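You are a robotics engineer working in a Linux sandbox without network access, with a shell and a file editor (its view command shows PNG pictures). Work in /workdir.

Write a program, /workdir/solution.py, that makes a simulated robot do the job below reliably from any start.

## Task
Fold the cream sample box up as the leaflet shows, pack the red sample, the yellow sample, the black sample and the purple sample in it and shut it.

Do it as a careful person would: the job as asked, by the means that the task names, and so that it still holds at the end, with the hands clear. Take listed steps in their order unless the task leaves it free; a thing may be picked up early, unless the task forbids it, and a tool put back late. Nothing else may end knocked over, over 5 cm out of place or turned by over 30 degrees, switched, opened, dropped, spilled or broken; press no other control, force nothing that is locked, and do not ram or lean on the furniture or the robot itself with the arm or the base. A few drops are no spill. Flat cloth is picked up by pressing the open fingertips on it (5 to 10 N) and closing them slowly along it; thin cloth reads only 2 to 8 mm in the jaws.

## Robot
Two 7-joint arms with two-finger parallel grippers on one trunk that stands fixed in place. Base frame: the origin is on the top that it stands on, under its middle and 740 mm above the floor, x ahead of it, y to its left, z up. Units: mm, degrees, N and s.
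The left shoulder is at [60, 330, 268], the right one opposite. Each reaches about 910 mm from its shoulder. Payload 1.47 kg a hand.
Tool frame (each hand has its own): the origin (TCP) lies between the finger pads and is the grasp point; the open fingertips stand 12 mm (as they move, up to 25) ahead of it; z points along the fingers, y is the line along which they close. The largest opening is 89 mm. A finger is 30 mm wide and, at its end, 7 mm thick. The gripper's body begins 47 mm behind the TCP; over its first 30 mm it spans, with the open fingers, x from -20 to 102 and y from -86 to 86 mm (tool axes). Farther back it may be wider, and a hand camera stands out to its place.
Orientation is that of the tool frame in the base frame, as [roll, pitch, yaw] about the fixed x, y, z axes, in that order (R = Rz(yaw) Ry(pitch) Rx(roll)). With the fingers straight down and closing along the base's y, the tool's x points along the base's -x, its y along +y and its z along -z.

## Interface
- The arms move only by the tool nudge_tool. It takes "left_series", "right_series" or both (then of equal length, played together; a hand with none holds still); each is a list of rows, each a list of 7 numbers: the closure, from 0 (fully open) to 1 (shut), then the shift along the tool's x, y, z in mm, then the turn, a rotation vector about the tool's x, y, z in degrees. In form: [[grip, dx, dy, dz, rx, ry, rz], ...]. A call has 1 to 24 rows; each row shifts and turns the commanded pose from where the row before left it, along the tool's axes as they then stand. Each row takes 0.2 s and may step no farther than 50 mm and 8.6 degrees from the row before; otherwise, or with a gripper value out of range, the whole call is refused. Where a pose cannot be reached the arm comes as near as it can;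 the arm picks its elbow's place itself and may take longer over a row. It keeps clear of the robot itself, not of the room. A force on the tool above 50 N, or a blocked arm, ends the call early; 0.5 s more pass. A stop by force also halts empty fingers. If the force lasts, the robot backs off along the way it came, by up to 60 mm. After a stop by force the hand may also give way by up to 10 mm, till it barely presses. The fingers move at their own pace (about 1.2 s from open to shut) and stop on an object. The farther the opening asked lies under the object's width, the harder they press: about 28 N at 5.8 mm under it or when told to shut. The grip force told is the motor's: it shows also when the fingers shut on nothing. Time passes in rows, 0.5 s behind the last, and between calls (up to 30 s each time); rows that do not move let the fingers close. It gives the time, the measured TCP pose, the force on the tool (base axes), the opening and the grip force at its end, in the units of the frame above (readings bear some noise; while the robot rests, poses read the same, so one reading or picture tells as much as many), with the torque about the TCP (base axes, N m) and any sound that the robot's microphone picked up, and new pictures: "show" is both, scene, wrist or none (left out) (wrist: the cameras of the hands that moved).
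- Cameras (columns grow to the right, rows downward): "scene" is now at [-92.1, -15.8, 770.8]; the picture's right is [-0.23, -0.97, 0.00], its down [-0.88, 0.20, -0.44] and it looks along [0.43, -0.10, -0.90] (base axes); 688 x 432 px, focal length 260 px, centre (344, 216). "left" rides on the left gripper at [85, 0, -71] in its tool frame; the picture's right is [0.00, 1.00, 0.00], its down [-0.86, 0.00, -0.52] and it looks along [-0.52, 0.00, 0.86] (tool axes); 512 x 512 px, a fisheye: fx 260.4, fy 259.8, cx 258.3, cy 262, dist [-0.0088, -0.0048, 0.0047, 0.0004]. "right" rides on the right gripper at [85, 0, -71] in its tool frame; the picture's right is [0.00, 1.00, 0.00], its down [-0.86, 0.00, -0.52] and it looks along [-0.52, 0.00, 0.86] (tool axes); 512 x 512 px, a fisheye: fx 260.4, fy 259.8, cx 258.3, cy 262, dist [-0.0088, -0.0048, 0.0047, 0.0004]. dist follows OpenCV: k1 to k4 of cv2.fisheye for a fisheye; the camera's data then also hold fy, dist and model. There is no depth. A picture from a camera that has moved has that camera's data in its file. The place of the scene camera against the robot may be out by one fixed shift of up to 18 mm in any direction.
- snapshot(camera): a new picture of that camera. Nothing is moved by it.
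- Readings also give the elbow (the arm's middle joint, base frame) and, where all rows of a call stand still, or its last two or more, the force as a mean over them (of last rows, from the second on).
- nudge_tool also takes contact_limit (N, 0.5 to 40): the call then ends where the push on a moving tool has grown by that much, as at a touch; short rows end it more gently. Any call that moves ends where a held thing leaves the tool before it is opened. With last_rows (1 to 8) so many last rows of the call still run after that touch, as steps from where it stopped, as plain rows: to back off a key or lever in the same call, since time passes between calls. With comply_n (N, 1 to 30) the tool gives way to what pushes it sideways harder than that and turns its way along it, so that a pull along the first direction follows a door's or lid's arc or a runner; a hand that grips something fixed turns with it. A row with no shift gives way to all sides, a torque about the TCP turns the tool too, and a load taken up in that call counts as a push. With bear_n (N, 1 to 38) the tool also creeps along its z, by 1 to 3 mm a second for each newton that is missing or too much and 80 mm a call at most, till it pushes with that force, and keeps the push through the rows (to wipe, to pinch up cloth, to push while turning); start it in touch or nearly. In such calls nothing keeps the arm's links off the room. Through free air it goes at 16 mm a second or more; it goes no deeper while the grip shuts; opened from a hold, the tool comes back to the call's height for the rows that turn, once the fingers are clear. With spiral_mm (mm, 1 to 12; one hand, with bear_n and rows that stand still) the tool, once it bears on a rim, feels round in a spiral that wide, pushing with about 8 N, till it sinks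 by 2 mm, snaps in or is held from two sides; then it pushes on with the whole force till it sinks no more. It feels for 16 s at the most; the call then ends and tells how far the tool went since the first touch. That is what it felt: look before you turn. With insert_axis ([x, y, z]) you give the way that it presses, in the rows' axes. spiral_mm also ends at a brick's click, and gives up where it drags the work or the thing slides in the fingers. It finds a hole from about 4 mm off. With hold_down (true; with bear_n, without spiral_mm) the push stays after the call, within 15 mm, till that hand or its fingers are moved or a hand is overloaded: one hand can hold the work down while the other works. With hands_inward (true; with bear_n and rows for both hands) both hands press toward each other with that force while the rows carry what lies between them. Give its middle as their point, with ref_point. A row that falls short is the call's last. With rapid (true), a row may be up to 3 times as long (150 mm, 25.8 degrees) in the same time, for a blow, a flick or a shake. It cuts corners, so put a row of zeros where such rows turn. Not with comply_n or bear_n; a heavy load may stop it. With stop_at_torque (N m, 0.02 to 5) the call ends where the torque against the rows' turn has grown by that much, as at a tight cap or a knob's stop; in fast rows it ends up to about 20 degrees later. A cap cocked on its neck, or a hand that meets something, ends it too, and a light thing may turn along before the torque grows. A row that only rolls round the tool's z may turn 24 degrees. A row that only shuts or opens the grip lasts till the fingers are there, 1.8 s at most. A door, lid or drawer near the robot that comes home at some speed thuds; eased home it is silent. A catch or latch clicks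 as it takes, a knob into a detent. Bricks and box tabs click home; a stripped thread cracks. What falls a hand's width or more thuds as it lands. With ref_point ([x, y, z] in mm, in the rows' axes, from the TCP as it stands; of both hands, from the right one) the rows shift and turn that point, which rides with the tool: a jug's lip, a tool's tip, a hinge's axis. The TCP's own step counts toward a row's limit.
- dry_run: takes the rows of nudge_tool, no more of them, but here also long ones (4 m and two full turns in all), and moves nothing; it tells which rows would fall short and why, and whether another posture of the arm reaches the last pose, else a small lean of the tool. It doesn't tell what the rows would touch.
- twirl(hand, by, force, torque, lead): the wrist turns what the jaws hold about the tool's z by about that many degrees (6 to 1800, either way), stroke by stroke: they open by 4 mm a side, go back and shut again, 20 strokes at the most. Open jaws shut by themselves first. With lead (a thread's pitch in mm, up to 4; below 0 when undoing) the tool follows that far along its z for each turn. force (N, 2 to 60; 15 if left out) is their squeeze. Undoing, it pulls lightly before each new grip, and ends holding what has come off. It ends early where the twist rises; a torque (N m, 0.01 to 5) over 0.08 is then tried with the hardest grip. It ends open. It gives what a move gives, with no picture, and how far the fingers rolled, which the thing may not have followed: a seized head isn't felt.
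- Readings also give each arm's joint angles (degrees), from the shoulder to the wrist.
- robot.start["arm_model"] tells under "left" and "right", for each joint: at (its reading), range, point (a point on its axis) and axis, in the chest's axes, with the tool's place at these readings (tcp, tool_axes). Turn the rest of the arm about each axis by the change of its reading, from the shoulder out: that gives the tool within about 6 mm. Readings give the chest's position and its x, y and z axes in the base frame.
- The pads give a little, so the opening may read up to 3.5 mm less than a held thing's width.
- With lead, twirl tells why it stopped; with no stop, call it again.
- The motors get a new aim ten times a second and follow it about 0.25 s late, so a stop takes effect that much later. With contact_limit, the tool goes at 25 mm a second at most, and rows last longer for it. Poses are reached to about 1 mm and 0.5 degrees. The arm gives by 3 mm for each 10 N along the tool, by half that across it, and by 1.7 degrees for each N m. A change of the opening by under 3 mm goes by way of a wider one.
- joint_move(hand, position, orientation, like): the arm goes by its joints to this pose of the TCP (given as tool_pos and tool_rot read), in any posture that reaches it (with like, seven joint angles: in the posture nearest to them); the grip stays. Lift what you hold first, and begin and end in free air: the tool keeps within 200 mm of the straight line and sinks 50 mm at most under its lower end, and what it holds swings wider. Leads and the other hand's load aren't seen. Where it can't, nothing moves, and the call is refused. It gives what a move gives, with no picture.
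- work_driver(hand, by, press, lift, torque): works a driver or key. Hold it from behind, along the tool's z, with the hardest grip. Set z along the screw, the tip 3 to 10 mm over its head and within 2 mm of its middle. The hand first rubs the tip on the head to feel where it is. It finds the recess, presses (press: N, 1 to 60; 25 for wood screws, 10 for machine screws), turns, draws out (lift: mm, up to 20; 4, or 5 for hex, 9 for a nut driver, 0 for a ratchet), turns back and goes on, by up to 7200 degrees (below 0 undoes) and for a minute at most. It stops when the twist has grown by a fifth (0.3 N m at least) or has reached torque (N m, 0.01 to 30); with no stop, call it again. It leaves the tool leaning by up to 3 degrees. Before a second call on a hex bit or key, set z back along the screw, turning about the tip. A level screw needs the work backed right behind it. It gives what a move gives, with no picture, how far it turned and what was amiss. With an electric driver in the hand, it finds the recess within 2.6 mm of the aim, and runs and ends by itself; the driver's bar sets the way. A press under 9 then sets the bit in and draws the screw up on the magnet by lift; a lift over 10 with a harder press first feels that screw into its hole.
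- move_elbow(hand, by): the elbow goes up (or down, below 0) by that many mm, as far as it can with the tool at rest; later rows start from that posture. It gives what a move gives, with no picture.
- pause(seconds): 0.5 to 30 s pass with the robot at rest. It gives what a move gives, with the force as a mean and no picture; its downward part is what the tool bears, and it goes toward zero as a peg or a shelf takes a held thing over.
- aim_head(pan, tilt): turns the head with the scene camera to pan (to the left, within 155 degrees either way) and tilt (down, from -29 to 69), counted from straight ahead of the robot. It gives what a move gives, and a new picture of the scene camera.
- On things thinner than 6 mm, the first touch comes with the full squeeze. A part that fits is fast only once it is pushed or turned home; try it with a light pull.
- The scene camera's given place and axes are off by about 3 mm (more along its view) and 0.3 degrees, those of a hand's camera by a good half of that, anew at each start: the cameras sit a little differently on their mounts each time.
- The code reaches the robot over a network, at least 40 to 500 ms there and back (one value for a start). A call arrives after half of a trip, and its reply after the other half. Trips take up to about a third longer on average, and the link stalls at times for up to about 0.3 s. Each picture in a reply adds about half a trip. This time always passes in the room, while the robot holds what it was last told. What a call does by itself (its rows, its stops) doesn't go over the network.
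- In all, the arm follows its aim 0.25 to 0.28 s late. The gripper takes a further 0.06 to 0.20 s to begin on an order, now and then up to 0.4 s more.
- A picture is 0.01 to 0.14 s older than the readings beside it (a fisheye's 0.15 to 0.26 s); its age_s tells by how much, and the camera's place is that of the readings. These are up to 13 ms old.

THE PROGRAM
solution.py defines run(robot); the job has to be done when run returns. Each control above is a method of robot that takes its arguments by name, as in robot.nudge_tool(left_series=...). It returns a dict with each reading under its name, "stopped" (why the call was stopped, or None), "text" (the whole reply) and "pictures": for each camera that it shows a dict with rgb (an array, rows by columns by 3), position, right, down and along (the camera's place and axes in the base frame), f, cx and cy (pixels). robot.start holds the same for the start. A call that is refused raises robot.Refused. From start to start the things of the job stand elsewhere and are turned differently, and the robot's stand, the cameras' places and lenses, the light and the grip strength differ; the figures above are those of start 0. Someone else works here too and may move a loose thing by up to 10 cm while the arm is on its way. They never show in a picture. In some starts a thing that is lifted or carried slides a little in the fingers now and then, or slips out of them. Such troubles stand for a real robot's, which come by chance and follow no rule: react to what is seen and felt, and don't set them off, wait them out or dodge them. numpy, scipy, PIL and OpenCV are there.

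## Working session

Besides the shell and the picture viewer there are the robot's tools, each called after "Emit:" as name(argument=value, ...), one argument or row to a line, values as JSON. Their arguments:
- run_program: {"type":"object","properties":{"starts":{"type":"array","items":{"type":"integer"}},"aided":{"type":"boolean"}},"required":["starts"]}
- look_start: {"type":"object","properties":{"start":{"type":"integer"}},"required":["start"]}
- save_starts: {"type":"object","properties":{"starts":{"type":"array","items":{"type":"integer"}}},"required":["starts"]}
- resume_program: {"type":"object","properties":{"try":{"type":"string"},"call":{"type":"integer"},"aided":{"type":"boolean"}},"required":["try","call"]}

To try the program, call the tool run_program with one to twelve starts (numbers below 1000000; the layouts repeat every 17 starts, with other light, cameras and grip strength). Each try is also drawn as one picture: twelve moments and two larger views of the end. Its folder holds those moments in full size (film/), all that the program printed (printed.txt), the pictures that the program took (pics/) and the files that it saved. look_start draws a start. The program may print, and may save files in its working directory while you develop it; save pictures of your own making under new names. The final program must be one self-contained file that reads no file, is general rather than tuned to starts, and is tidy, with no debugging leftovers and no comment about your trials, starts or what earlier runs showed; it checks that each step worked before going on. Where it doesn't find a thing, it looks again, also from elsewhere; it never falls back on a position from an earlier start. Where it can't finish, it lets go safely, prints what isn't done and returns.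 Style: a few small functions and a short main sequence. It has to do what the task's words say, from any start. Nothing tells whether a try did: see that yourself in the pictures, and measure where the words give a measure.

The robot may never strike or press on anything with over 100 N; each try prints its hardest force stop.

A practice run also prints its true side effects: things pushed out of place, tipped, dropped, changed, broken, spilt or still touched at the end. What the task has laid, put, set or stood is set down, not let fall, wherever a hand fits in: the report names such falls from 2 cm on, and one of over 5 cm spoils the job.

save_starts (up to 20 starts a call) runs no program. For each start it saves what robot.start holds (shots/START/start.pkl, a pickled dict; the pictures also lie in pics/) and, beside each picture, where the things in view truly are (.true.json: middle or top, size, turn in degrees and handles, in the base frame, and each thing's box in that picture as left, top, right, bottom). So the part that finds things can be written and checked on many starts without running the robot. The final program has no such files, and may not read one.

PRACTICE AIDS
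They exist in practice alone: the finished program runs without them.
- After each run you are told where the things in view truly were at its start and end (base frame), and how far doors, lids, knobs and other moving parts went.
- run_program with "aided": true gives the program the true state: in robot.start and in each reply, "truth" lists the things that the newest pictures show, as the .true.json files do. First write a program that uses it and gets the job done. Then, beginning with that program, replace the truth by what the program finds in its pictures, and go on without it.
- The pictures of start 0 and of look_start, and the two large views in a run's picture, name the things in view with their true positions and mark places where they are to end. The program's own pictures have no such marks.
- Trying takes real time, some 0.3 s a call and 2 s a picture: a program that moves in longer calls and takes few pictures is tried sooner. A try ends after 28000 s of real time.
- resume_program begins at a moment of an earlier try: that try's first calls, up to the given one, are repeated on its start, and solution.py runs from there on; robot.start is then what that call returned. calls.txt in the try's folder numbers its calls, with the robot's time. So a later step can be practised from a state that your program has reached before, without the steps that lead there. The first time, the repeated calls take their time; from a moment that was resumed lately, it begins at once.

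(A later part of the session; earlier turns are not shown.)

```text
truly, at the start (base frame, mm): cream sample box middle [231.0, 16.0, 2.0], turned 109.0 degrees; red sample middle [536.0, 342.0, 18.0], turned -120.0 degrees; cream sample box inside top [230.0, 15.0, 3.0], turned 109.0 degrees; yellow sample middle [498.0, 276.0, 18.0], turned -120.0 degrees; black sample middle [602.0, 304.0, 18.0], turned -120.0 degrees; purple sample middle [564.0, 238.0, 18.0], turned -120.0 degrees; cream sample box left front ear middle [353.0, -58.0, 2.0], turned to -0.0 degrees (shut 90.0, open 0.0); cream sample box inner wall middle [364.0, 61.0, 2.0], turned to 0.0 degrees (shut 90.0, open 0.0); cream sample box wall top middle [340.0, 53.0, 2.0], turned to -0.0 degrees (shut 90.0, open 0.0); cream sample box front wall middle [316.0, 45.0, 2.0], turned to -0.0 degrees (shut 90.0, open 0.0); cream sample box left side middle [267.0, -87.0, 2.0], turned to 0.0 degrees (shut 90.0, open 0.0); sample board middle [550.0, 290.0, 4.0], turned -120.0 degrees; cream sample box right front ear middle [283.0, 149.0, 2.0], turned to -0.0 degrees (shut 90.0, open 0.0); cream sample box left back ear middle [183.0, -116.0, 2.0], turned to 0.0 degrees (shut 90.0, open 0.0); cream sample box back wall middle [147.0, -13.0, 2.0], turned to -0.0 degrees (shut 90.0, open 0.0); cream sample box right side middle [196.0, 119.0, 2.0], turned to 0.0 degrees (shut 90.0, open 0.0)
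truly, at the end (base frame, mm): cream sample box inside top [331.0, 13.0, 3.0], turned -70.0 degrees; sample board middle [563.0, 289.0, 4.0], turned -121.0 degrees; cream sample box right side middle [358.0, -69.0, 24.0], turned to 89.7 degrees (shut 90.0, open 0.0); cream sample box left side middle [300.0, 94.0, 24.0], turned to 91.5 degrees (shut 90.0, open 0.0); cream sample box back wall middle [393.0, 35.0, 24.0], turned to 87.4 degrees (shut 90.0, open 0.0); cream sample box lid middle [336.0, 15.0, 43.0], turned to 95.6 degrees (shut 90.0, open 0.0)
truly, parts that move: cream sample box left front ear turns from 90 (shut) to 0 (open) degrees: -0 at the start, -50.7 to 155.7 on the way, 89.6 at the end; cream sample box inner wall turns from 90 (shut) to 0 (open) degrees: 0 at the start, 0 to 121.8 on the way, 95.4 at the end; cream sample box wall top turns from 90 (shut) to 0 (open) degrees: -0 at the start, -0 to 86 on the way, 83.6 at the end; cream sample box front wall turns from 90 (shut) to 0 (open) degrees: -0 at the start, -0.1 to 90.6 on the way, 89.4 at the end; cream sample box left side turns from 90 (shut) to 0 (open) degrees: 0 at the start, 0 to 152.3 on the way, 91.5 at the end; cream sample box right front ear turns from 90 (shut) to 0 (open) degrees: -0 at the start, -52.5 to 155.2 on the way, 89.6 at the end; cream sample box left back ear turns from 90 (shut) to 0 (open) degrees: 0 at the start, -50.7 to 159.2 on the way, 90.2 at the end; cream sample box back wall turns from 90 (shut) to 0 (open) degrees: -0 at the start, -0.7 to 90.7 on the way, 87.4 at the end
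t=773.3 real=975 Lbe=90 Ls=92 Lw=90 Rbe=90 Rfe=90 Rs=90 Rw=92 bw=87 l=96

start 19: the program ran to its end; ended at 1036 s after 626 calls; force stops 1, the hardest at 62 N; side effects: none; picture: runs/087_start19/film.png
truly, at the start (base frame, mm): cream sample box middle [168.0, 163.0, 2.0], turned 64.0 degrees; red sample middle [2.0, 597.0, 18.0], turned -79.0 degrees; cream sample box inside top [166.0, 163.0, 3.0], turned 64.0 degrees; yellow sample middle [17.0, 522.0, 18.0], turned -79.0 degrees; black sample middle [76.0, 612.0, 18.0], turned -79.0 degrees; purple sample middle [91.0, 537.0, 18.0], turned -79.0 degrees; folded blue work t-shirt middle [62.0, 914.0, 29.0], turned 91.0 degrees; cream sample box inner wall middle [294.0, 101.0, 2.0], turned to -0.0 degrees (shut 90.0, open 0.0); sample board middle [47.0, 567.0, 4.0], turned -79.0 degrees; folded blue work t-shirt middle [45.0, 909.0, 9.0], turned 89.0 degrees; cream sample box wall top middle [271.0, 112.0, 2.0], turned to -0.0 degrees (shut 90.0, open 0.0); cream sample box front wall middle [248.0, 124.0, 2.0], turned to -0.0 degrees (shut 90.0, open 0.0); cream sample box right front ear middle [298.0, 221.0, 2.0], turned to -0.0 degrees (shut 90.0, open 0.0); cream sample box left front ear middle [203.0, 24.0, 2.0], turned to -0.0 degrees (shut 90.0, open 0.0); cream sample box right side middle [215.0, 261.0, 2.0], turned to 0.0 degrees (shut 90.0, open 0.0); cream sample box left side middle [120.0, 64.0, 2.0], turned to 0.0 degrees (shut 90.0, open 0.0)
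truly, at the end (base frame, mm): cream sample box inside top [270.0, 55.0, 3.0], turned 125.0 degrees; cream sample box wall top middle [323.0, 92.0, 47.0], turned to 79.9 degrees (shut 90.0, open 0.0); cream sample box front wall middle [326.0, 94.0, 24.0], turned to 89.5 degrees (shut 90.0, open 0.0); cream sample box inner wall middle [320.0, 90.0, 26.0], turned to 99.0 degrees (shut 90.0, open 0.0); cream sample box lid flap middle [317.0, 88.0, 22.0], turned to 85.6 degrees (shut 90.0, open 0.0); cream sample box right side middle [222.0, 126.0, 24.0], turned to 91.1 degrees (shut 90.0, open 0.0); cream sample box lid middle [266.0, 52.0, 43.0], turned to 94.3 degrees (shut 90.0, open 0.0)
truly, parts that move: cream sample box inner wall turns from 90 (shut) to 0 (open) degrees: -0 at the start, -0 to 137.5 on the way, 99 at the end; cream sample box wall top turns from 90 (shut) to 0 (open) degrees: -0 at the start, -0 to 83.5 on the way, 79.9 at the end; cream sample box front wall turns from 90 (shut) to 0 (open) degrees: -0 at the start, -0.2 to 90.7 on the way, 89.5 at the end; cream sample box right front ear turns from 90 (shut) to 0 (open) degrees: -0 at the start, -61.4 to 156.2 on the way, 89.6 at the end; cream sample box left front ear turns from 90 (shut) to 0 (open) degrees: -0 at the start, -56.9 to 154 on the way, 89.6 at the end; cream sample box right side turns from 90 (shut) to 0 (open) degrees: 0 at the start, 0 to 155.5 on the way, 91.1 at the end; cream sample box left side turns from 90 (shut) to 0 (open) degrees: 0 at the start, 0 to 154.1 on the way, 89.6 at the end; cream sample box back wall turns from 90 (shut) to 0 (open) degrees: -0 at the start, -1.7 to 90.7 on the way, 88.7 at the end
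t=1036.2 real=1278 Lfe=90 Rfe=90 Rs=91 f=86 fw=90 iw=99 l=94 wt=80

start 39: the program ran to its end; ended at 877 s after 527 calls; force stops 1, the hardest at 50 N; side effects: none; picture: runs/087_start39/film.png
truly, at the start (base frame, mm): cream sample box middle [167.0, 125.0, 2.0], turned -76.0 degrees; red sample middle [239.0, -159.0, 18.0], turned 165.0 degrees; cream sample box inside top [168.0, 125.0, 3.0], turned -76.0 degrees; yellow sample middle [166.0, -140.0, 18.0], turned 165.0 degrees; black sample middle [220.0, -233.0, 18.0], turned 165.0 degrees; purple sample middle [146.0, -213.0, 18.0], turned 165.0 degrees; folded blue work t-shirt middle [189.0, -564.0, 29.0], turned -89.0 degrees; cream sample box right lid wing middle [361.0, 71.0, 2.0], turned to 0.0 degrees (shut 90.0, open 0.0); folded blue work t-shirt middle [206.0, -559.0, 9.0], turned -91.0 degrees; cream sample box lid flap middle [412.0, 186.0, 2.0], turned to 0.0 degrees (shut 90.0, open 0.0); cream sample box lid middle [335.0, 167.0, 2.0], turned to -0.0 degrees (shut 90.0, open 0.0); blue work t-shirt middle [592.0, -533.0, 48.0], its own corners (two of the hem, then the upper outer ends) [[498.0, -541.0, 8.0], [602.0, -513.0, 6.0], [512.0, -662.0, 16.0], [523.0, -473.0, 5.0]], the middle of its top edge [703.0, -565.0, 8.0], 12% lying open; cream sample box right back ear middle [279.0, 40.0, 2.0], turned to 0.0 degrees (shut 90.0, open 0.0); sample board middle [193.0, -186.0, 4.0], turned 165.0 degrees; white laundry tub middle [600.0, -555.0, 45.0], turned -90.0 degrees; cream sample box back wall middle [253.0, 146.0, 2.0], turned to -0.0 degrees (shut 90.0, open 0.0)
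truly, at the end (base frame, mm): cream sample box inside top [395.0, 4.0, 3.0], turned -103.0 degrees; sample box leaflet middle [502.0, 481.0, 133.0], turned -92.0 degrees; blue work t-shirt middle [592.0, -533.0, 48.0], its own corners (two of the hem, then the upper outer ends) [[498.0, -541.0, 8.0], [602.0, -513.0, 6.0], [512.0, -662.0, 16.0], [523.0, -473.0, 5.0]], the middle of its top edge [703.0, -565.0, 8.0], 12% lying open; cream sample box left side middle [413.0, 87.0, 24.0], turned to 91.5 degrees (shut 90.0, open 0.0); cream sample box right lid wing middle [379.0, -77.0, 26.0], turned to 89.2 degrees (shut 90.0, open 0.0); cream sample box right side middle [373.0, -80.0, 24.0], turned to 89.8 degrees (shut 90.0, open 0.0); white laundry tub middle [600.0, -555.0, 45.0], turned -90.0 degrees; cream sample box lid middle [400.0, 2.0, 43.0], turned to 95.5 degrees (shut 90.0, open 0.0); cream sample box wall top middle [331.0, 19.0, 47.0], turned to 81.5 degrees (shut 90.0, open 0.0); cream sample box back wall middle [459.0, -12.0, 24.0], turned to 87.5 degrees (shut 90.0, open 0.0); sample board middle [190.0, -183.0, 4.0], turned 165.0 degrees
truly, parts that move: cream sample box right lid wing turns from 90 (shut) to 0 (open) degrees: 0 at the start, 0 to 159.5 on the way, 89.2 at the end; cream sample box lid flap turns from 90 (shut) to 0 (open) degrees: 0 at the start, 0 to 104.9 on the way, 84.2 at the end; cream sample box lid turns from 90 (shut) to 0 (open) degrees: -0 at the start, -6.7 to 95.5 on the way, 95.5 at the end; cream sample box right back ear turns from 90 (shut) to 0 (open) degrees: 0 at the start, -51.7 to 158.5 on the way, 90.4 at the end; cream sample box back wall turns from 90 (shut) to 0 (open) degrees: -0 at the start,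 -0.5 to 90.6 on the way, 87.5 at the end; cream sample box left lid wing turns from 90 (shut) to 0 (open) degrees: 0 at the start, 0 to 156.9 on the way, 91.6 at the end; cream sample box left back ear turns from 90 (shut) to 0 (open) degrees: 0 at the start, -52 to 160.2 on the way, 90.7 at the end; cream sample box right side turns from 90 (shut) to 0 (open) degrees: 0 at the start, 0 to 152.6 on the way, 89.8 at the end
t=877.0 real=1091 Lbe=91 Lfe=90 Ls=92 Lw=92 Rbe=90 Rs=90 Rw=89

start 34: the program ran to its end; ended at 799 s after 500 calls; force stops 0; side effects: none; picture: runs/087_start34/film.png
truly, at the start (base frame, mm): cream sample box middle [185.0, -178.0, 2.0], turned -161.0 degrees; red sample middle [190.0, 189.0, 18.0], turned -34.0 degrees; cream sample box inside top [185.0, -179.0, 3.0], turned -161.0 degrees; yellow sample middle [253.0, 147.0, 18.0], turned -34.0 degrees; black sample middle [232.0, 252.0, 18.0], turned -34.0 degrees; purple sample middle [295.0, 210.0, 18.0], turned -34.0 degrees; sample board middle [242.0, 200.0, 4.0], turned -34.0 degrees; cream sample box left front ear middle [259.0, -56.0, 2.0], turned to -0.0 degrees (shut 90.0, open 0.0); cream sample box left side middle [288.0, -143.0, 2.0], turned to 0.0 degrees (shut 90.0, open 0.0); cream sample box left back ear middle [316.0, -227.0, 2.0], turned to 0.0 degrees (shut 90.0, open 0.0); folded blue work t-shirt middle [161.0, 614.0, 29.0], turned 91.0 degrees; folded blue work t-shirt middle [144.0, 609.0, 9.0], turned 89.0 degrees; cream sample box front wall middle [156.0, -93.0, 2.0], turned to -0.0 degrees (shut 90.0, open 0.0); cream sample box wall top middle [148.0, -69.0, 2.0], turned to -0.0 degrees (shut 90.0, open 0.0); cream sample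 box left lid wing middle [335.0, -313.0, 2.0], turned to 0.0 degrees (shut 90.0, open 0.0); cream sample box inner wall middle [140.0, -44.0, 2.0], turned to 0.0 degrees (shut 90.0, open 0.0)
truly, at the end (base frame, mm): cream sample box inside top [302.0, -66.0, 3.0], turned -124.0 degrees; cream sample box back wall middle [357.0, -103.0, 24.0], turned to 87.6 degrees (shut 90.0, open 0.0); sample board middle [240.0, 196.0, 4.0], turned -34.0 degrees; cream sample box right side middle [253.0, -137.0, 24.0], turned to 89.8 degrees (shut 90.0, open 0.0); cream sample box lid middle [306.0, -69.0, 43.0], turned to 95.4 degrees (shut 90.0, open 0.0)
truly, parts that move: cream sample box left front ear turns from 90 (shut) to 0 (open) degrees: -0 at the start, -46.8 to 154.3 on the way, 89.6 at the end; cream sample box left side turns from 90 (shut) to 0 (open) degrees: 0 at the start, 0 to 151.3 on the way, 91.5 at the end; cream sample box left back ear turns from 90 (shut) to 0 (open) degrees: 0 at the start, -46.7 to 161.4 on the way, 91.3 at the end; cream sample box front wall turns from 90 (shut) to 0 (open) degrees: -0 at the start, -0.2 to 90.7 on the way, 89.5 at the end; cream sample box wall top turns from 90 (shut) to 0 (open) degrees: -0 at the start, -0.5 to 82 on the way, 79.8 at the end; cream sample box left lid wing turns from 90 (shut) to 0 (open) degrees: 0 at the start, 0 to 156.7 on the way, 89.5 at the end; cream sample box inner wall turns from 90 (shut) to 0 (open) degrees: 0 at the start, 0 to 132.5 on the way, 99.1 at the end; cream sample box lid flap turns from 90 (shut) to 0 (open) degrees: 0 at the start, 0 to 101.5 on the way, 84.2 at the end
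t=798.5 real=1008 Lbe=91 Rbe=91 Rs=90 bw=88 l=95

start 35: the program ran to its end; ended at 1050 s after 533 calls; force stops 1, the hardest at 51 N; side effects: none; picture: runs/087_start35/film.png
truly, at the start (base frame, mm): cream sample box middle [193.0, -150.0, 2.0], turned 78.0 degrees; red sample middle [209.0, 216.0, 18.0], turned -148.0 degrees; cream sample box inside top [191.0, -150.0, 3.0], turned 78.0 degrees; yellow sample middle [145.0, 175.0, 18.0], turned -148.0 degrees; black sample middle [250.0, 151.0, 18.0], turned -148.0 degrees; purple sample middle [186.0, 111.0, 18.0], turned -148.0 degrees; cream sample box inner wall middle [330.0, -180.0, 2.0], turned to 0.0 degrees (shut 90.0, open 0.0); cream sample box right front ear middle [306.0, -63.0, 2.0], turned to -0.0 degrees (shut 90.0, open 0.0); cream sample box wall top middle [305.0, -175.0, 2.0], turned to -0.0 degrees (shut 90.0, open 0.0); cream sample box front wall middle [280.0, -169.0, 2.0], turned to -0.0 degrees (shut 90.0, open 0.0); cream sample box right side middle [216.0, -43.0, 2.0], turned to 0.0 degrees (shut 90.0, open 0.0); cream sample box left front ear middle [259.0, -276.0, 2.0], turned to -0.0 degrees (shut 90.0, open 0.0); sample board middle [198.0, 163.0, 4.0], turned -148.0 degrees; cream sample box left side middle [169.0, -257.0, 2.0], turned to 0.0 degrees (shut 90.0, open 0.0); cream sample box right back ear middle [130.0, -25.0, 2.0], turned to 0.0 degrees (shut 90.0, open 0.0); cream sample box back wall middle [106.0, -131.0, 2.0], turned to -0.0 degrees (shut 90.0, open 0.0)
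truly, at the end (base frame, mm): cream sample box inside top [339.0, -123.0, 3.0], turned 0.0 degrees; cream sample box wall top middle [339.0, -188.0, 47.0], turned to 82.0 degrees (shut 90.0, open 0.0); cream sample box front wall middle [339.0, -192.0, 24.0], turned to 89.4 degrees (shut 90.0, open 0.0); cream sample box inner wall middle [339.0, -185.0, 25.0], turned to 97.0 degrees (shut 90.0, open 0.0); cream sample box lid flap middle [339.0, -180.0, 22.0], turned to 84.4 degrees (shut 90.0, open 0.0); cream sample box right side middle [425.0, -125.0, 24.0], turned to 89.8 degrees (shut 90.0, open 0.0); cream sample box lid middle [339.0, -118.0, 43.0], turned to 95.3 degrees (shut 90.0, open 0.0); cream sample box left side middle [253.0, -125.0, 24.0], turned to 91.5 degrees (shut 90.0, open 0.0); cream sample box back wall middle [339.0, -57.0, 24.0], turned to 87.7 degrees (shut 90.0, open 0.0); sample board middle [202.0, 165.0, 4.0], turned -146.0 degrees
truly, parts that move: cream sample box inner wall turns from 90 (shut) to 0 (open) degrees: 0 at the start, 0 to 123.4 on the way, 97 at the end; cream sample box right front ear turns from 90 (shut) to 0 (open) degrees: -0 at the start, -46.4 to 154.6 on the way, 89.6 at the end; cream sample box wall top turns from 90 (shut) to 0 (open) degrees: -0 at the start, -0.5 to 84.4 on the way, 82 at the end; cream sample box front wall turns from 90 (shut) to 0 (open) degrees: -0 at the start, -0.2 to 90.6 on the way, 89.4 at the end; cream sample box right side turns from 90 (shut) to 0 (open) degrees: 0 at the start, 0 to 151.2 on the way, 89.8 at the end; cream sample box left front ear turns from 90 (shut) to 0 (open) degrees: -0 at the start, -52.6 to 155.8 on the way, 89.6 at the end; cream sample box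 left side turns from 90 (shut) to 0 (open) degrees: 0 at the start, 0 to 152.8 on the way, 91.5 at the end; cream sample box right back ear turns from 90 (shut) to 0 (open) degrees: 0 at the start, -46.4 to 162.4 on the way, 91.9 at the end
t=1050.2 real=1229 Lfe=90 Rbe=92 Rfe=90 Rs=90 Rw=92 f=84 fw=89 iw=97 l=95 wt=82

start 28: the program ran to its end; ended at 834 s after 487 calls; force stops 0; side effects: none; picture: runs/087_start28/film.png
truly, at the start (base frame, mm): cream sample box middle [167.0, -56.0, 2.0], turned 100.0 degrees; red sample middle [168.0, 281.0, 18.0], turned -90.0 degrees; cream sample box inside top [166.0, -56.0, 3.0], turned 100.0 degrees; yellow sample middle [167.0, 205.0, 18.0], turned -90.0 degrees; black sample middle [244.0, 280.0, 18.0], turned -90.0 degrees; purple sample middle [243.0, 204.0, 18.0], turned -90.0 degrees; cream sample box inner wall middle [306.0, -31.0, 2.0], turned to 0.0 degrees (shut 90.0, open 0.0); cream sample box wall top middle [281.0, -35.0, 2.0], turned to -0.0 degrees (shut 90.0, open 0.0); cream sample box right front ear middle [238.0, 68.0, 2.0], turned to -0.0 degrees (shut 90.0, open 0.0); folded blue work t-shirt middle [161.0, 614.0, 29.0], turned 91.0 degrees; cream sample box front wall middle [255.0, -40.0, 2.0], turned to -0.0 degrees (shut 90.0, open 0.0); folded blue work t-shirt middle [144.0, 609.0, 9.0], turned 89.0 degrees; cream sample box left front ear middle [277.0, -147.0, 2.0], turned to -0.0 degrees (shut 90.0, open 0.0); cream sample box right side middle [148.0, 51.0, 2.0], turned to 0.0 degrees (shut 90.0, open 0.0); sample board middle [206.0, 243.0, 4.0], turned -90.0 degrees; cream sample box left side middle [187.0, -163.0, 2.0], turned to 0.0 degrees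 (shut 90.0, open 0.0)
truly, at the end (base frame, mm): cream sample box inside top [310.0, -115.0, 3.0], turned -126.0 degrees; cream sample box back wall middle [362.0, -154.0, 24.0], turned to 88.4 degrees (shut 90.0, open 0.0); cream sample box lid middle [313.0, -118.0, 43.0], turned to 94.6 degrees (shut 90.0, open 0.0); cream sample box right side middle [257.0, -184.0, 24.0], turned to 89.6 degrees (shut 90.0, open 0.0); sample board middle [204.0, 250.0, 4.0], turned -90.0 degrees; cream sample box left side middle [359.0, -45.0, 24.0], turned to 91.3 degrees (shut 90.0, open 0.0); cream sample box wall top middle [257.0, -77.0, 47.0], turned to 81.0 degrees (shut 90.0, open 0.0); cream sample box lid flap middle [263.0, -82.0, 22.0], turned to 85.2 degrees (shut 90.0, open 0.0); cream sample box inner wall middle [260.0, -79.0, 25.0], turned to 98.0 degrees (shut 90.0, open 0.0); cream sample box front wall middle [254.0, -75.0, 24.0], turned to 89.4 degrees (shut 90.0, open 0.0)
truly, parts that move: cream sample box inner wall turns from 90 (shut) to 0 (open) degrees: 0 at the start, 0 to 123.5 on the way, 98 at the end; cream sample box wall top turns from 90 (shut) to 0 (open) degrees: -0 at the start, -1.3 to 83.3 on the way, 81 at the end; cream sample box right front ear turns from 90 (shut) to 0 (open) degrees: -0 at the start, -58.4 to 155.2 on the way, 89.6 at the end; cream sample box front wall turns from 90 (shut) to 0 (open) degrees: -0 at the start, -0.2 to 90.7 on the way, 89.4 at the end; cream sample box left front ear turns from 90 (shut) to 0 (open) degrees: -0 at the start, -33.7 to 153.8 on the way, 89.6 at the end; cream sample box right side turns from 90 (shut) to 0 (open) degrees: 0 at the start, -0.1 to 154.6 on the way, 89.6 at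 the end; cream sample box left side turns from 90 (shut) to 0 (open) degrees: 0 at the start, 0 to 148 on the way, 91.3 at the end; cream sample box back wall turns from 90 (shut) to 0 (open) degrees: -0 at the start, -0.6 to 90.6 on the way, 88.4 at the end
t=834.0 real=1019 Lbe=91 Ls=91 Lw=90 Rbe=89 Rfe=90 Rs=90 bw=88 l=95 wt=81

start 31: the program ran to its end; ended at 1061 s after 540 calls; force stops 0; side effects: none; picture: runs/087_start31/film.png
truly, at the start (base frame, mm): cream sample box middle [264.0, -173.0, 2.0], turned 168.0 degrees; red sample middle [188.0, 255.0, 18.0], turned -61.0 degrees; cream sample box inside top [264.0, -174.0, 3.0], turned 168.0 degrees; yellow sample middle [226.0, 188.0, 18.0], turned -61.0 degrees; black sample middle [255.0, 292.0, 18.0], turned -61.0 degrees; purple sample middle [292.0, 226.0, 18.0], turned -61.0 degrees; cream sample box left front ear middle [390.0, -106.0, 2.0], turned to -0.0 degrees (shut 90.0, open 0.0); cream sample box inner wall middle [294.0, -35.0, 2.0], turned to 0.0 degrees (shut 90.0, open 0.0); cream sample box wall top middle [289.0, -60.0, 2.0], turned to -0.0 degrees (shut 90.0, open 0.0); cream sample box front wall middle [283.0, -85.0, 2.0], turned to -0.0 degrees (shut 90.0, open 0.0); cream sample box left side middle [371.0, -196.0, 2.0], turned to 0.0 degrees (shut 90.0, open 0.0); cream sample box right front ear middle [177.0, -60.0, 2.0], turned to -0.0 degrees (shut 90.0, open 0.0); cream sample box left back ear middle [352.0, -282.0, 2.0], turned to 0.0 degrees (shut 90.0, open 0.0); folded blue work t-shirt middle [162.0, 614.0, 29.0], turned 91.0 degrees; sample board middle [240.0, 240.0, 4.0], turned -61.0 degrees; cream sample box back wall middle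 [245.0, -260.0, 2.0], turned to -0.0 degrees (shut 90.0, open 0.0)
truly, at the end (base frame, mm): cream sample box inside top [343.0, -96.0, 3.0], turned -1.0 degrees; cream sample box wall top middle [342.0, -161.0, 47.0], turned to 81.1 degrees (shut 90.0, open 0.0); cream sample box front wall middle [342.0, -164.0, 24.0], turned to 89.4 degrees (shut 90.0, open 0.0); cream sample box inner wall middle [342.0, -157.0, 25.0], turned to 97.9 degrees (shut 90.0, open 0.0); cream sample box right side middle [430.0, -98.0, 24.0], turned to 89.8 degrees (shut 90.0, open 0.0); cream sample box right lid wing middle [424.0, -93.0, 26.0], turned to 93.8 degrees (shut 90.0, open 0.0); cream sample box lid middle [343.0, -90.0, 43.0], turned to 95.5 degrees (shut 90.0, open 0.0); sample board middle [258.0, 229.0, 4.0], turned -69.0 degrees; cream sample box left side middle [257.0, -96.0, 24.0], turned to 91.4 degrees (shut 90.0, open 0.0); cream sample box back wall middle [344.0, -30.0, 24.0], turned to 87.6 degrees (shut 90.0, open 0.0)
truly, parts that move: cream sample box left front ear turns from 90 (shut) to 0 (open) degrees: -0 at the start, -45 to 154.4 on the way, 89.6 at the end; cream sample box inner wall turns from 90 (shut) to 0 (open) degrees: 0 at the start, 0 to 131.9 on the way, 97.9 at the end; cream sample box wall top turns from 90 (shut) to 0 (open) degrees: -0 at the start, -0 to 83.5 on the way, 81.1 at the end; cream sample box front wall turns from 90 (shut) to 0 (open) degrees: -0 at the start, -0.2 to 90.7 on the way, 89.4 at the end; cream sample box left side turns from 90 (shut) to 0 (open) degrees: 0 at the start, 0 to 150.9 on the way, 91.4 at the end; cream sample box right front ear turns from 90 (shut) to 0 (open) degrees: -0 at the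 start, -58.2 to 155.3 on the way, 89.6 at the end; cream sample box left back ear turns from 90 (shut) to 0 (open) degrees: 0 at the start, -45 to 159.1 on the way, 91.5 at the end; cream sample box back wall turns from 90 (shut) to 0 (open) degrees: -0 at the start, -0.5 to 90.6 on the way, 87.6 at the end
t=1060.3 real=1253 Lfe=90 Rfe=90 Rs=90 Rw=94 f=84 fw=89 iw=98 l=96 wt=81

start 33: the program ran to its end; ended at 899 s after 479 calls; force stops 0; side effects: none; picture: runs/087_start33/film.png
truly, at the start (base frame, mm): cream sample box middle [222.0, -104.0, 2.0], turned 103.0 degrees; red sample middle [231.0, 287.0, 18.0], turned -111.0 degrees; cream sample box inside top [220.0, -104.0, 3.0], turned 103.0 degrees; yellow sample middle [204.0, 216.0, 18.0], turned -111.0 degrees; black sample middle [302.0, 260.0, 18.0], turned -111.0 degrees; purple sample middle [275.0, 189.0, 18.0], turned -111.0 degrees; cream sample box inner wall middle [359.0, -73.0, 2.0], turned to 0.0 degrees (shut 90.0, open 0.0); cream sample box wall top middle [334.0, -78.0, 2.0], turned to -0.0 degrees (shut 90.0, open 0.0); cream sample box front wall middle [309.0, -84.0, 2.0], turned to -0.0 degrees (shut 90.0, open 0.0); cream sample box right front ear middle [287.0, 23.0, 2.0], turned to -0.0 degrees (shut 90.0, open 0.0); cream sample box left front ear middle [335.0, -190.0, 2.0], turned to -0.0 degrees (shut 90.0, open 0.0); cream sample box right side middle [198.0, 3.0, 2.0], turned to 0.0 degrees (shut 90.0, open 0.0); sample board middle [253.0, 238.0, 4.0], turned -111.0 degrees; cream sample box left side middle [246.0, -210.0, 2.0], turned to 0.0 degrees (shut 90.0, open 0.0); cream sample box back wall middle [135.0, -124.0, 2.0], turned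 to -0.0 degrees (shut 90.0, open 0.0); cream sample box right back ear middle [111.0, -17.0, 2.0], turned to 0.0 degrees (shut 90.0, open 0.0)
truly, at the end (base frame, mm): cream sample box inside top [359.0, -137.0, 3.0], turned -5.0 degrees; cream sample box wall top middle [353.0, -202.0, 47.0], turned to 82.1 degrees (shut 90.0, open 0.0); cream sample box front wall middle [353.0, -206.0, 24.0], turned to 89.4 degrees (shut 90.0, open 0.0); cream sample box inner wall middle [354.0, -199.0, 25.0], turned to 96.9 degrees (shut 90.0, open 0.0); cream sample box lid flap middle [354.0, -194.0, 22.0], turned to 84.3 degrees (shut 90.0, open 0.0); cream sample box right side middle [445.0, -147.0, 24.0], turned to 91.0 degrees (shut 90.0, open 0.0); cream sample box lid middle [360.0, -132.0, 44.0], turned to 95.3 degrees (shut 90.0, open 0.0); sample board middle [262.0, 245.0, 4.0], turned -112.0 degrees; cream sample box left side middle [273.0, -132.0, 24.0], turned to 89.7 degrees (shut 90.0, open 0.0); cream sample box back wall middle [365.0, -72.0, 24.0], turned to 87.5 degrees (shut 90.0, open 0.0)
truly, parts that move: cream sample box inner wall turns from 90 (shut) to 0 (open) degrees: 0 at the start, 0 to 134.8 on the way, 96.9 at the end; cream sample box wall top turns from 90 (shut) to 0 (open) degrees: -0 at the start, -1.3 to 84.5 on the way, 82.1 at the end; cream sample box front wall turns from 90 (shut) to 0 (open) degrees: -0 at the start, -0.2 to 90.7 on the way, 89.4 at the end; cream sample box right front ear turns from 90 (shut) to 0 (open) degrees: -0 at the start, -62.1 to 156.1 on the way, 89.6 at the end; cream sample box left front ear turns from 90 (shut) to 0 (open) degrees: -0 at the start, -48.6 to 156.9 on the way, 89.6 at the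 end; cream sample box right side turns from 90 (shut) to 0 (open) degrees: 0 at the start, 0 to 155.7 on the way, 91 at the end; cream sample box left side turns from 90 (shut) to 0 (open) degrees: 0 at the start, 0 to 151.7 on the way, 89.7 at the end; cream sample box back wall turns from 90 (shut) to 0 (open) degrees: -0 at the start, -0.9 to 90.7 on the way, 87.5 at the end
t=898.7 real=1080 Lfe=90 Rfe=90 Rs=91 Rw=91 f=84 fw=89 iw=97 l=95 wt=82

start 47: the program ran to its end; ended at 884 s after 537 calls; force stops 0; side effects: none; picture: runs/087_start47/film.png
truly, at the start (base frame, mm): cream sample box middle [196.0, 4.0, 2.0], turned 85.0 degrees; red sample middle [314.0, 256.0, 18.0], turned 155.0 degrees; cream sample box inside top [194.0, 4.0, 3.0], turned 85.0 degrees; yellow sample middle [245.0, 289.0, 18.0], turned 155.0 degrees; black sample middle [282.0, 188.0, 18.0], turned 155.0 degrees; purple sample middle [213.0, 220.0, 18.0], turned 155.0 degrees; cream sample box inner wall middle [336.0, -9.0, 2.0], turned to 0.0 degrees (shut 90.0, open 0.0); cream sample box wall top middle [311.0, -7.0, 2.0], turned to -0.0 degrees (shut 90.0, open 0.0); cream sample box right front ear middle [297.0, 104.0, 2.0], turned to -0.0 degrees (shut 90.0, open 0.0); cream sample box front wall middle [285.0, -5.0, 2.0], turned to -0.0 degrees (shut 90.0, open 0.0); cream sample box left front ear middle [277.0, -113.0, 2.0], turned to -0.0 degrees (shut 90.0, open 0.0); cream sample box right side middle [206.0, 112.0, 2.0], turned to 0.0 degrees (shut 90.0, open 0.0); sample board middle [263.0, 238.0, 4.0], turned 155.0 degrees; cream sample box left side middle [186.0, -105.0, 2.0], turned to 0.0 degrees (shut 90.0, open 0.0); cream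 sample box right back ear middle [118.0, 120.0, 2.0], turned to 0.0 degrees (shut 90.0, open 0.0); cream sample box back wall middle [107.0, 12.0, 2.0], turned to -0.0 degrees (shut 90.0, open 0.0)
truly, at the end (base frame, mm): cream sample box inside top [347.0, -182.0, 3.0], turned -6.0 degrees; cream sample box wall top middle [340.0, -247.0, 47.0], turned to 81.8 degrees (shut 90.0, open 0.0); cream sample box right side middle [432.0, -192.0, 24.0], turned to 91.2 degrees (shut 90.0, open 0.0); cream sample box front wall middle [340.0, -250.0, 24.0], turned to 89.4 degrees (shut 90.0, open 0.0); cream sample box inner wall middle [341.0, -243.0, 25.0], turned to 97.2 degrees (shut 90.0, open 0.0); cream sample box lid flap middle [341.0, -239.0, 22.0], turned to 83.9 degrees (shut 90.0, open 0.0); cream sample box lid middle [347.0, -177.0, 43.0], turned to 95.6 degrees (shut 90.0, open 0.0); cream sample box back wall middle [353.0, -116.0, 24.0], turned to 87.4 degrees (shut 90.0, open 0.0); sample board middle [262.0, 229.0, 4.0], turned 155.0 degrees; cream sample box left side middle [261.0, -175.0, 24.0], turned to 89.7 degrees (shut 90.0, open 0.0)
truly, parts that move: cream sample box inner wall turns from 90 (shut) to 0 (open) degrees: 0 at the start, 0 to 137 on the way, 97.2 at the end; cream sample box wall top turns from 90 (shut) to 0 (open) degrees: -0 at the start, -0 to 84.2 on the way, 81.8 at the end; cream sample box right front ear turns from 90 (shut) to 0 (open) degrees: -0 at the start, -54.4 to 155.4 on the way, 89.6 at the end; cream sample box front wall turns from 90 (shut) to 0 (open) degrees: -0 at the start, -0.2 to 90.7 on the way, 89.4 at the end; cream sample box left front ear turns from 90 (shut) to 0 (open) degrees: -0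 at the start, -53.4 to 156.7 on the way, 89.6 at the end; cream sample box right side turns from 90 (shut) to 0 (open) degrees: 0 at the start, 0 to 153.4 on the way, 91.2 at the end; cream sample box left side turns from 90 (shut) to 0 (open) degrees: 0 at the start, 0 to 153.1 on the way, 89.7 at the end; cream sample box right back ear turns from 90 (shut) to 0 (open) degrees: 0 at the start, -54.4 to 160.8 on the way, 89.9 at the end
t=883.5 real=1121 Lw=89 Rbe=90 Rs=91 Rw=91 bw=87 f=84 fw=89 iw=97 l=96 wt=82
```

```bash
cd /workdir; cp -r src /tmp/src087; for r in $(ls runs | grep 087); do echo "== $r $(grep -c slide runs/$r/brief.txt) slides; flat: $(awk '/^#/{exit} /slide/{n++} END{print n}' runs/$r/brief.txt)"; grep -B2 "Setback\|Not done" runs/$r/brief.txt | cut -c1-130; grep "^#.* [lr]-[0-9]\|ERR\|shut" runs/$r/brief.txt | tr '\n' ';'; echo; grep -h "leant\|force on the tool\|thud" runs/$r/log.txt | cut -c1-170; done
```

```text
== 087_start19 18 slides; flat: 5
slide l [197  16  62] [-29  66   0]
#22 r-31  Ls=35/20 Lfe=0/0 Lbe=0/-0
Setback: stopped in row 15 (right hand): the force on the tool passed its limit at 62 N (the readings are from after th
--
#436 r3  bw=42/-1
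#468 l58 red sample
Setback: the sample is not between the fingers
#481 l3 red sample
Setback: the sample has moved
#22 r-31  Ls=35/20 Lfe=0/0 Lbe=0/-0;ERR [-1.9 -5.7  0.4];#575 r-0  bw=88/89 l=93/94 f=86/86;The box is folded, packed and shut.;
#28 nudge_tool {'l': 19, 'bear_n': 8, 'contact_limit': 25} t=51.3 stopped in row 12 (left hand): the force on the tool changed by as much as was asked; the commanded pose
#35 nudge_tool {'l': 19, 'bear_n': 8, 'contact_limit': 25} t=60.5 stopped in row 15 (left hand): the force on the tool changed by as much as was asked; the commanded pose
#42 nudge_tool {'l': 19, 'bear_n': 8, 'contact_limit': 25} t=69.3 stopped in row 13 (left hand): the force on the tool changed by as much as was asked; the commanded pose
#49 nudge_tool {'l': 19, 'bear_n': 8, 'contact_limit': 25} t=78.9 stopped in row 17 (left hand): the force on the tool changed by as much as was asked; the commanded pose
#56 nudge_tool {'l': 20, 'bear_n': 8, 'contact_limit': 25} t=87.6 stopped in row 12 (left hand): the force on the tool changed by as much as was asked; the commanded pose
#79 nudge_tool {'r': 19} t=121.1 stopped in row 15 (right hand): the force on the tool passed its limit at 62 N (the readings are from after the stop); the commanded pose
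===== Setback: stopped in row 15 (right hand): the force on the tool passed its limit at 62 N (the readings are from after th
#88 nudge_tool {'l': 21, 'bear_n': 8, 'contact_limit': 25} t=137.0 stopped in row 16 (left hand): the force on the tool changed by as much as was asked; the commanded pos
#95 nudge_tool {'l': 19, 'bear_n': 8, 'contact_limit': 25} t=145.5 stopped in row 11 (left hand): the force on the tool changed by as much as was asked; the commanded pos
#101 nudge_tool {'l': 21, 'bear_n': 8, 'contact_limit': 25} t=152.6 stopped in row 8 (left hand): the force on the tool changed by as much as was asked; the commanded pos
#108 nudge_tool {'l': 21, 'bear_n': 8, 'contact_limit': 25} t=161.5 stopped in row 14 (left hand): the force on the tool changed by as much as was asked; the commanded po
#115 nudge_tool {'l': 20, 'bear_n': 8, 'contact_limit': 25} t=170.9 stopped in row 16 (left hand): the force on the tool changed by as much as was asked; the commanded po
#479 nudge_tool {'l': 8, 'contact_limit': 4} t=769.2 stopped in row 2 (left hand): the force on the tool changed by as much as was asked; the commanded pose now lies on t
#514 nudge_tool {'l': 5, 'contact_limit': 4} t=833.6 stopped in row 4 (left hand): the force on the tool changed by as much as was asked; the commanded pose now lies on t
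#533 nudge_tool {'l': 5, 'contact_limit': 4} t=867.9 stopped in row 5 (left hand): the force on the tool changed by as much as was asked; the commanded pose now lies on t
#552 nudge_tool {'l': 5, 'contact_limit': 4} t=902.3 stopped in row 5 (left hand): the force on the tool changed by as much as was asked; the commanded pose now lies on t
#571 nudge_tool {'l': 5, 'contact_limit': 4} t=940.8 stopped in row 5 (left hand): the force on the tool changed by as much as was asked; the commanded pose now lies on t
== 087_start20 5 slides; flat: 
The box is folded, packed and shut.;
#366 nudge_tool {'l': 5, 'contact_limit': 4} t=628.7 stopped in row 5 (left hand): the force on the tool changed by as much as was asked; the commanded pose now lies on t
#384 nudge_tool {'l': 5, 'contact_limit': 4} t=656.2 stopped in row 5 (left hand): the force on the tool changed by as much as was asked; the commanded pose now lies on t
#402 nudge_tool {'l': 5, 'contact_limit': 4} t=686.4 stopped in row 5 (left hand): the force on the tool changed by as much as was asked; the commanded pose now lies on t
#421 nudge_tool {'l': 5, 'contact_limit': 4} t=721.5 stopped in row 5 (left hand): the force on the tool changed by as much as was asked; the commanded pose now lies on t
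== 087_start24 13 slides; flat: 9
slide l [424   1 263] [-234  100    0]
slide l [385  26 263] [-187   67    0]
Setback: the hands have no room for the right side
--
#110 l43  Ls=88/86 Lfe=-20/-15 Lbe=-20/-15
#149 r29  Rfe=-20/89
Setback: stopped in row 2 (right hand): the arm was blocked (forearm on something outside); the commanded pose is now t
The box is folded, packed and shut.;
#27 nudge_tool {'l': 24, 'bear_n': 8, 'contact_limit': 25} t=50.2 stopped in row 12 (left hand): the force on the tool changed by as much as was asked; the commanded pose
#34 nudge_tool {'l': 23, 'bear_n': 8, 'contact_limit': 25} t=58.8 stopped in row 13 (left hand): the force on the tool changed by as much as was asked; the commanded pose
#41 nudge_tool {'l': 24, 'bear_n': 8, 'contact_limit': 25} t=67.0 stopped in row 11 (left hand): the force on the tool changed by as much as was asked; the commanded pose
#47 nudge_tool {'l': 23, 'bear_n': 8, 'contact_limit': 25} t=74.5 stopped in row 11 (left hand): the force on the tool changed by as much as was asked; the commanded pose
#54 nudge_tool {'l': 24, 'bear_n': 8, 'contact_limit': 25} t=83.0 stopped in row 12 (left hand): the force on the tool changed by as much as was asked; the commanded pose
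#61 nudge_tool {'l': 24, 'bear_n': 8, 'contact_limit': 25} t=93.6 stopped in row 15 (left hand): the force on the tool changed by as much as was asked; the commanded pose
#68 nudge_tool {'l': 21, 'bear_n': 8, 'contact_limit': 25} t=102.0 stopped in row 11 (left hand): the force on the tool changed by as much as was asked; the commanded pos
#75 nudge_tool {'l': 21, 'bear_n': 8, 'contact_limit': 25} t=112.1 stopped in row 12 (left hand): the force on the tool changed by as much as was asked; the commanded pos
#82 nudge_tool {'l': 21, 'bear_n': 8, 'contact_limit': 25} t=121.5 stopped in row 16 (left hand): the force on the tool changed by as much as was asked; the commanded pos
    | the right forearm leant on something, up to 58 N
    | the right forearm leant on something, up to 34 N
    | the right forearm leant on something, up to 23 N
#449 nudge_tool {'l': 5, 'contact_limit': 4} t=698.8 stopped in row 5 (left hand): the force on the tool changed by as much as was asked; the commanded pose now lies on t
#467 nudge_tool {'l': 5, 'contact_limit': 4} t=724.5 stopped in row 5 (left hand): the force on the tool changed by as much as was asked; the commanded pose now lies on t
#485 nudge_tool {'l': 5, 'contact_limit': 4} t=750.9 stopped in row 5 (left hand): the force on the tool changed by as much as was asked; the commanded pose now lies on t
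#503 nudge_tool {'l': 5, 'contact_limit': 4} t=776.7 stopped in row 5 (left hand): the force on the tool changed by as much as was asked; the commanded pose now lies on t
== 087_start25 8 slides; flat: 1
#385 l62 red sample
#404 r55 yellow sample
Setback: the sample is not between the fingers
#417 l54 yellow sample
Setback: the sample has moved
The box is folded, packed and shut.;
#400 nudge_tool {'l': 5, 'contact_limit': 4} t=668.0 stopped in row 5 (left hand): the force on the tool changed by as much as was asked; the commanded pose now lies on t
#415 nudge_tool {'r': 8, 'contact_limit': 4} t=694.3 stopped in row 3 (right hand): the force on the tool changed by as much as was asked; the commanded pose now lies on 
#438 nudge_tool {'l': 5, 'contact_limit': 4} t=734.1 stopped in row 5 (left hand): the force on the tool changed by as much as was asked; the commanded pose now lies on t
#457 nudge_tool {'l': 5, 'contact_limit': 4} t=769.6 stopped in row 5 (left hand): the force on the tool changed by as much as was asked; the commanded pose now lies on t
#477 nudge_tool {'r': 5, 'contact_limit': 4} t=809.2 stopped in row 5 (right hand): the force on the tool changed by as much as was asked; the commanded pose now lies on 
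== 087_start28 6 slides; flat: 1
The box is folded, packed and shut.;
#375 nudge_tool {'r': 5, 'contact_limit': 4} t=646.6 stopped in row 5 (right hand): the force on the tool changed by as much as was asked; the commanded pose now lies on 
#394 nudge_tool {'r': 5, 'contact_limit': 4} t=681.5 stopped in row 5 (right hand): the force on the tool changed by as much as was asked; the commanded pose now lies on 
#414 nudge_tool {'r': 5, 'contact_limit': 4} t=719.4 stopped in row 5 (right hand): the force on the tool changed by as much as was asked; the commanded pose now lies on 
#433 nudge_tool {'l': 5, 'contact_limit': 4} t=750.8 stopped in row 5 (left hand): the force on the tool changed by as much as was asked; the commanded pose now lies on t
== 087_start31 6 slides; flat: 1
#118 r15  Rfe=90/90
#138 l12  fw=0/0 wt=0/-0 iw=0/-0
Setback: the fingers meet nothing
#160 l3  fw=0/0 wt=0/0 iw=0/-0
Setback: the fingers meet nothing
--
#422 l71 yellow sample
#441 l131 black sample
Setback: the sample has moved
#448 r25 black sample
#467 l88 purple sample
Setback: the sample has moved
The box is folded, packed and shut.;
#418 nudge_tool {'r': 5, 'contact_limit': 4} t=816.4 stopped in row 5 (right hand): the force on the tool changed by as much as was asked; the commanded pose now lies on 
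#437 nudge_tool {'l': 5, 'contact_limit': 4} t=854.8 stopped in row 5 (left hand): the force on the tool changed by as much as was asked; the commanded pose now lies on t
#463 nudge_tool {'r': 5, 'contact_limit': 4} t=908.4 stopped in row 5 (right hand): the force on the tool changed by as much as was asked; the commanded pose now lies on 
#487 nudge_tool {'l': 5, 'contact_limit': 4} t=956.7 stopped in row 5 (left hand): the force on the tool changed by as much as was asked; the commanded pose now lies on t
== 087_start32 4 slides; flat: 
#105 l50  Rfe=90/89
#124 r26  fw=0/0 wt=0/1 iw=0/1
Setback: the edge slips off the fingers
ERR [-1.8 -4.8 -0.1];ERR [ 1.5 -4.1  0.1];The box is folded, packed and shut.;
#381 nudge_tool {'l': 5, 'contact_limit': 4} t=608.2 stopped in row 5 (left hand): the force on the tool changed by as much as was asked; the commanded pose now lies on t
#399 nudge_tool {'l': 5, 'contact_limit': 4} t=635.9 stopped in row 5 (left hand): the force on the tool changed by as much as was asked; the commanded pose now lies on t
#417 nudge_tool {'l': 5, 'contact_limit': 4} t=662.5 stopped in row 5 (left hand): the force on the tool changed by as much as was asked; the commanded pose now lies on t
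#435 nudge_tool {'l': 5, 'contact_limit': 4} t=689.8 stopped in row 5 (left hand): the force on the tool changed by as much as was asked; the commanded pose now lies on t
== 087_start33 6 slides; flat: 1
The box is folded, packed and shut.;
#371 nudge_tool {'l': 5, 'contact_limit': 4} t=695.2 stopped in row 5 (left hand): the force on the tool changed by as much as was asked; the commanded pose now lies on t
#389 nudge_tool {'l': 5, 'contact_limit': 4} t=726.7 stopped in row 5 (left hand): the force on the tool changed by as much as was asked; the commanded pose now lies on t
#408 nudge_tool {'l': 5, 'contact_limit': 4} t=765.7 stopped in row 5 (left hand): the force on the tool changed by as much as was asked; the commanded pose now lies on t
#427 nudge_tool {'l': 5, 'contact_limit': 4} t=803.9 stopped in row 5 (left hand): the force on the tool changed by as much as was asked; the commanded pose now lies on t
== 087_start34 8 slides; flat: 3
ERR [ 1.2 -4.5  0. ];The box is folded, packed and shut.;
#27 nudge_tool {'r': 20, 'bear_n': 8, 'contact_limit': 25} t=49.5 stopped in row 12 (right hand): the force on the tool changed by as much as was asked; the commanded pos
#395 nudge_tool {'l': 5, 'contact_limit': 4} t=633.4 stopped in row 5 (left hand): the force on the tool changed by as much as was asked; the commanded pose now lies on t
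#413 nudge_tool {'l': 5, 'contact_limit': 4} t=659.6 stopped in row 5 (left hand): the force on the tool changed by as much as was asked; the commanded pose now lies on t
#431 nudge_tool {'l': 5, 'contact_limit': 4} t=686.5 stopped in row 5 (left hand): the force on the tool changed by as much as was asked; the commanded pose now lies on t
#450 nudge_tool {'l': 5, 'contact_limit': 4} t=719.9 stopped in row 5 (left hand): the force on the tool changed by as much as was asked; the commanded pose now lies on t
== 087_start35 8 slides; flat: 2
ERR [ -1.6 -26.   -0.4]
#146 r28  fw=50/51 wt=8/3 iw=71/59
Setback: the front wall has not stayed folded
ERR [ -1.6 -26.   -0.4];ERR [  0.1 -17.9  -0.3];ERR [ 0.8 -4.1 -0.2];The box is folded, packed and shut.;
#28 nudge_tool {'r': 24, 'bear_n': 8, 'contact_limit': 25} t=67.5 stopped in row 17 (right hand): the force on the tool changed by as much as was asked; the commanded pos
#193 nudge_tool {'r': 13} t=401.6 stopped in row 13 (right hand): the force on the tool passed its limit at 51 N (the readings are from after the stop); the commanded pos
#425 nudge_tool {'l': 5, 'contact_limit': 4} t=836.5 stopped in row 5 (left hand): the force on the tool changed by as much as was asked; the commanded pose now lies on t
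#443 nudge_tool {'l': 5, 'contact_limit': 4} t=870.2 stopped in row 5 (left hand): the force on the tool changed by as much as was asked; the commanded pose now lies on t
#462 nudge_tool {'l': 5, 'contact_limit': 4} t=911.9 stopped in row 5 (left hand): the force on the tool changed by as much as was asked; the commanded pose now lies on t
#480 nudge_tool {'l': 5, 'contact_limit': 4} t=945.0 stopped in row 5 (left hand): the force on the tool changed by as much as was asked; the commanded pose now lies on t
== 087_start39 9 slides; flat: 5
#141 r27  Rfe=90/89
#161 l37  fw=47/52 wt=5/4 iw=27/48
Setback: the front wall has not stayed folded
#21 r-13  Rs=88/89 Rfe=-20/-25 Rbe=-20/-25;The box is folded, packed and shut.;
#27 nudge_tool {'l': 21, 'bear_n': 8, 'contact_limit': 25} t=52.7 stopped in row 14 (left hand): the force on the tool changed by as much as was asked; the commanded pose
#34 nudge_tool {'l': 21, 'bear_n': 8, 'contact_limit': 25} t=62.5 stopped in row 15 (left hand): the force on the tool changed by as much as was asked; the commanded pose
#41 nudge_tool {'l': 21, 'bear_n': 8, 'contact_limit': 25} t=71.7 stopped in row 12 (left hand): the force on the tool changed by as much as was asked; the commanded pose
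#48 nudge_tool {'l': 21, 'bear_n': 8, 'contact_limit': 25} t=80.8 stopped in row 12 (left hand): the force on the tool changed by as much as was asked; the commanded pose
#55 nudge_tool {'l': 20, 'bear_n': 8, 'contact_limit': 25} t=91.7 stopped in row 20 (left hand): the force on the tool changed by as much as was asked; the commanded pose
#193 nudge_tool {'l': 13} t=323.3 stopped in row 11 (left hand): the force on the tool passed its limit at 50 N (the readings are from after the stop); the commanded pose
#417 nudge_tool {'r': 5, 'contact_limit': 4} t=693.8 stopped in row 5 (right hand): the force on the tool changed by as much as was asked; the commanded pose now lies on 
#435 nudge_tool {'r': 5, 'contact_limit': 4} t=720.7 stopped in row 5 (right hand): the force on the tool changed by as much as was asked; the commanded pose now lies on 
#453 nudge_tool {'r': 5, 'contact_limit': 4} t=748.7 stopped in row 5 (right hand): the force on the tool changed by as much as was asked; the commanded pose now lies on 
#483 nudge_tool {'l': 5, 'contact_limit': 4} t=805.4 stopped in row 5 (left hand): the force on the tool changed by as much as was asked; the commanded pose now lies on t
== 087_start47 8 slides; flat: 4
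#414 l102 black sample
#432 l31 purple sample
Setback: the box is not to be seen
The box is folded, packed and shut.;
#27 nudge_tool {'l': 21, 'bear_n': 8, 'contact_limit': 25} t=49.3 stopped in row 7 (left hand): the force on the tool changed by as much as was asked; the commanded pose 
#33 nudge_tool {'l': 21, 'bear_n': 8, 'contact_limit': 25} t=57.2 stopped in row 13 (left hand): the force on the tool changed by as much as was asked; the commanded pose
#40 nudge_tool {'l': 21, 'bear_n': 8, 'contact_limit': 25} t=65.9 stopped in row 12 (left hand): the force on the tool changed by as much as was asked; the commanded pose
#391 nudge_tool {'l': 5, 'contact_limit': 4} t=638.6 stopped in row 5 (left hand): the force on the tool changed by as much as was asked; the commanded pose now lies on t
#410 nudge_tool {'l': 5, 'contact_limit': 4} t=675.8 stopped in row 5 (left hand): the force on the tool changed by as much as was asked; the commanded pose now lies on t
#428 nudge_tool {'l': 5, 'contact_limit': 4} t=702.5 stopped in row 5 (left hand): the force on the tool changed by as much as was asked; the commanded pose now lies on t
#446 nudge_tool {'l': 7, 'contact_limit': 4} t=733.7 stopped in row 3 (left hand): the force on the tool changed by as much as was asked; the commanded pose now lies on t
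#484 nudge_tool {'l': 5, 'contact_limit': 4} t=796.2 stopped in row 5 (left hand): the force on the tool changed by as much as was asked; the commanded pose now lies on t
```

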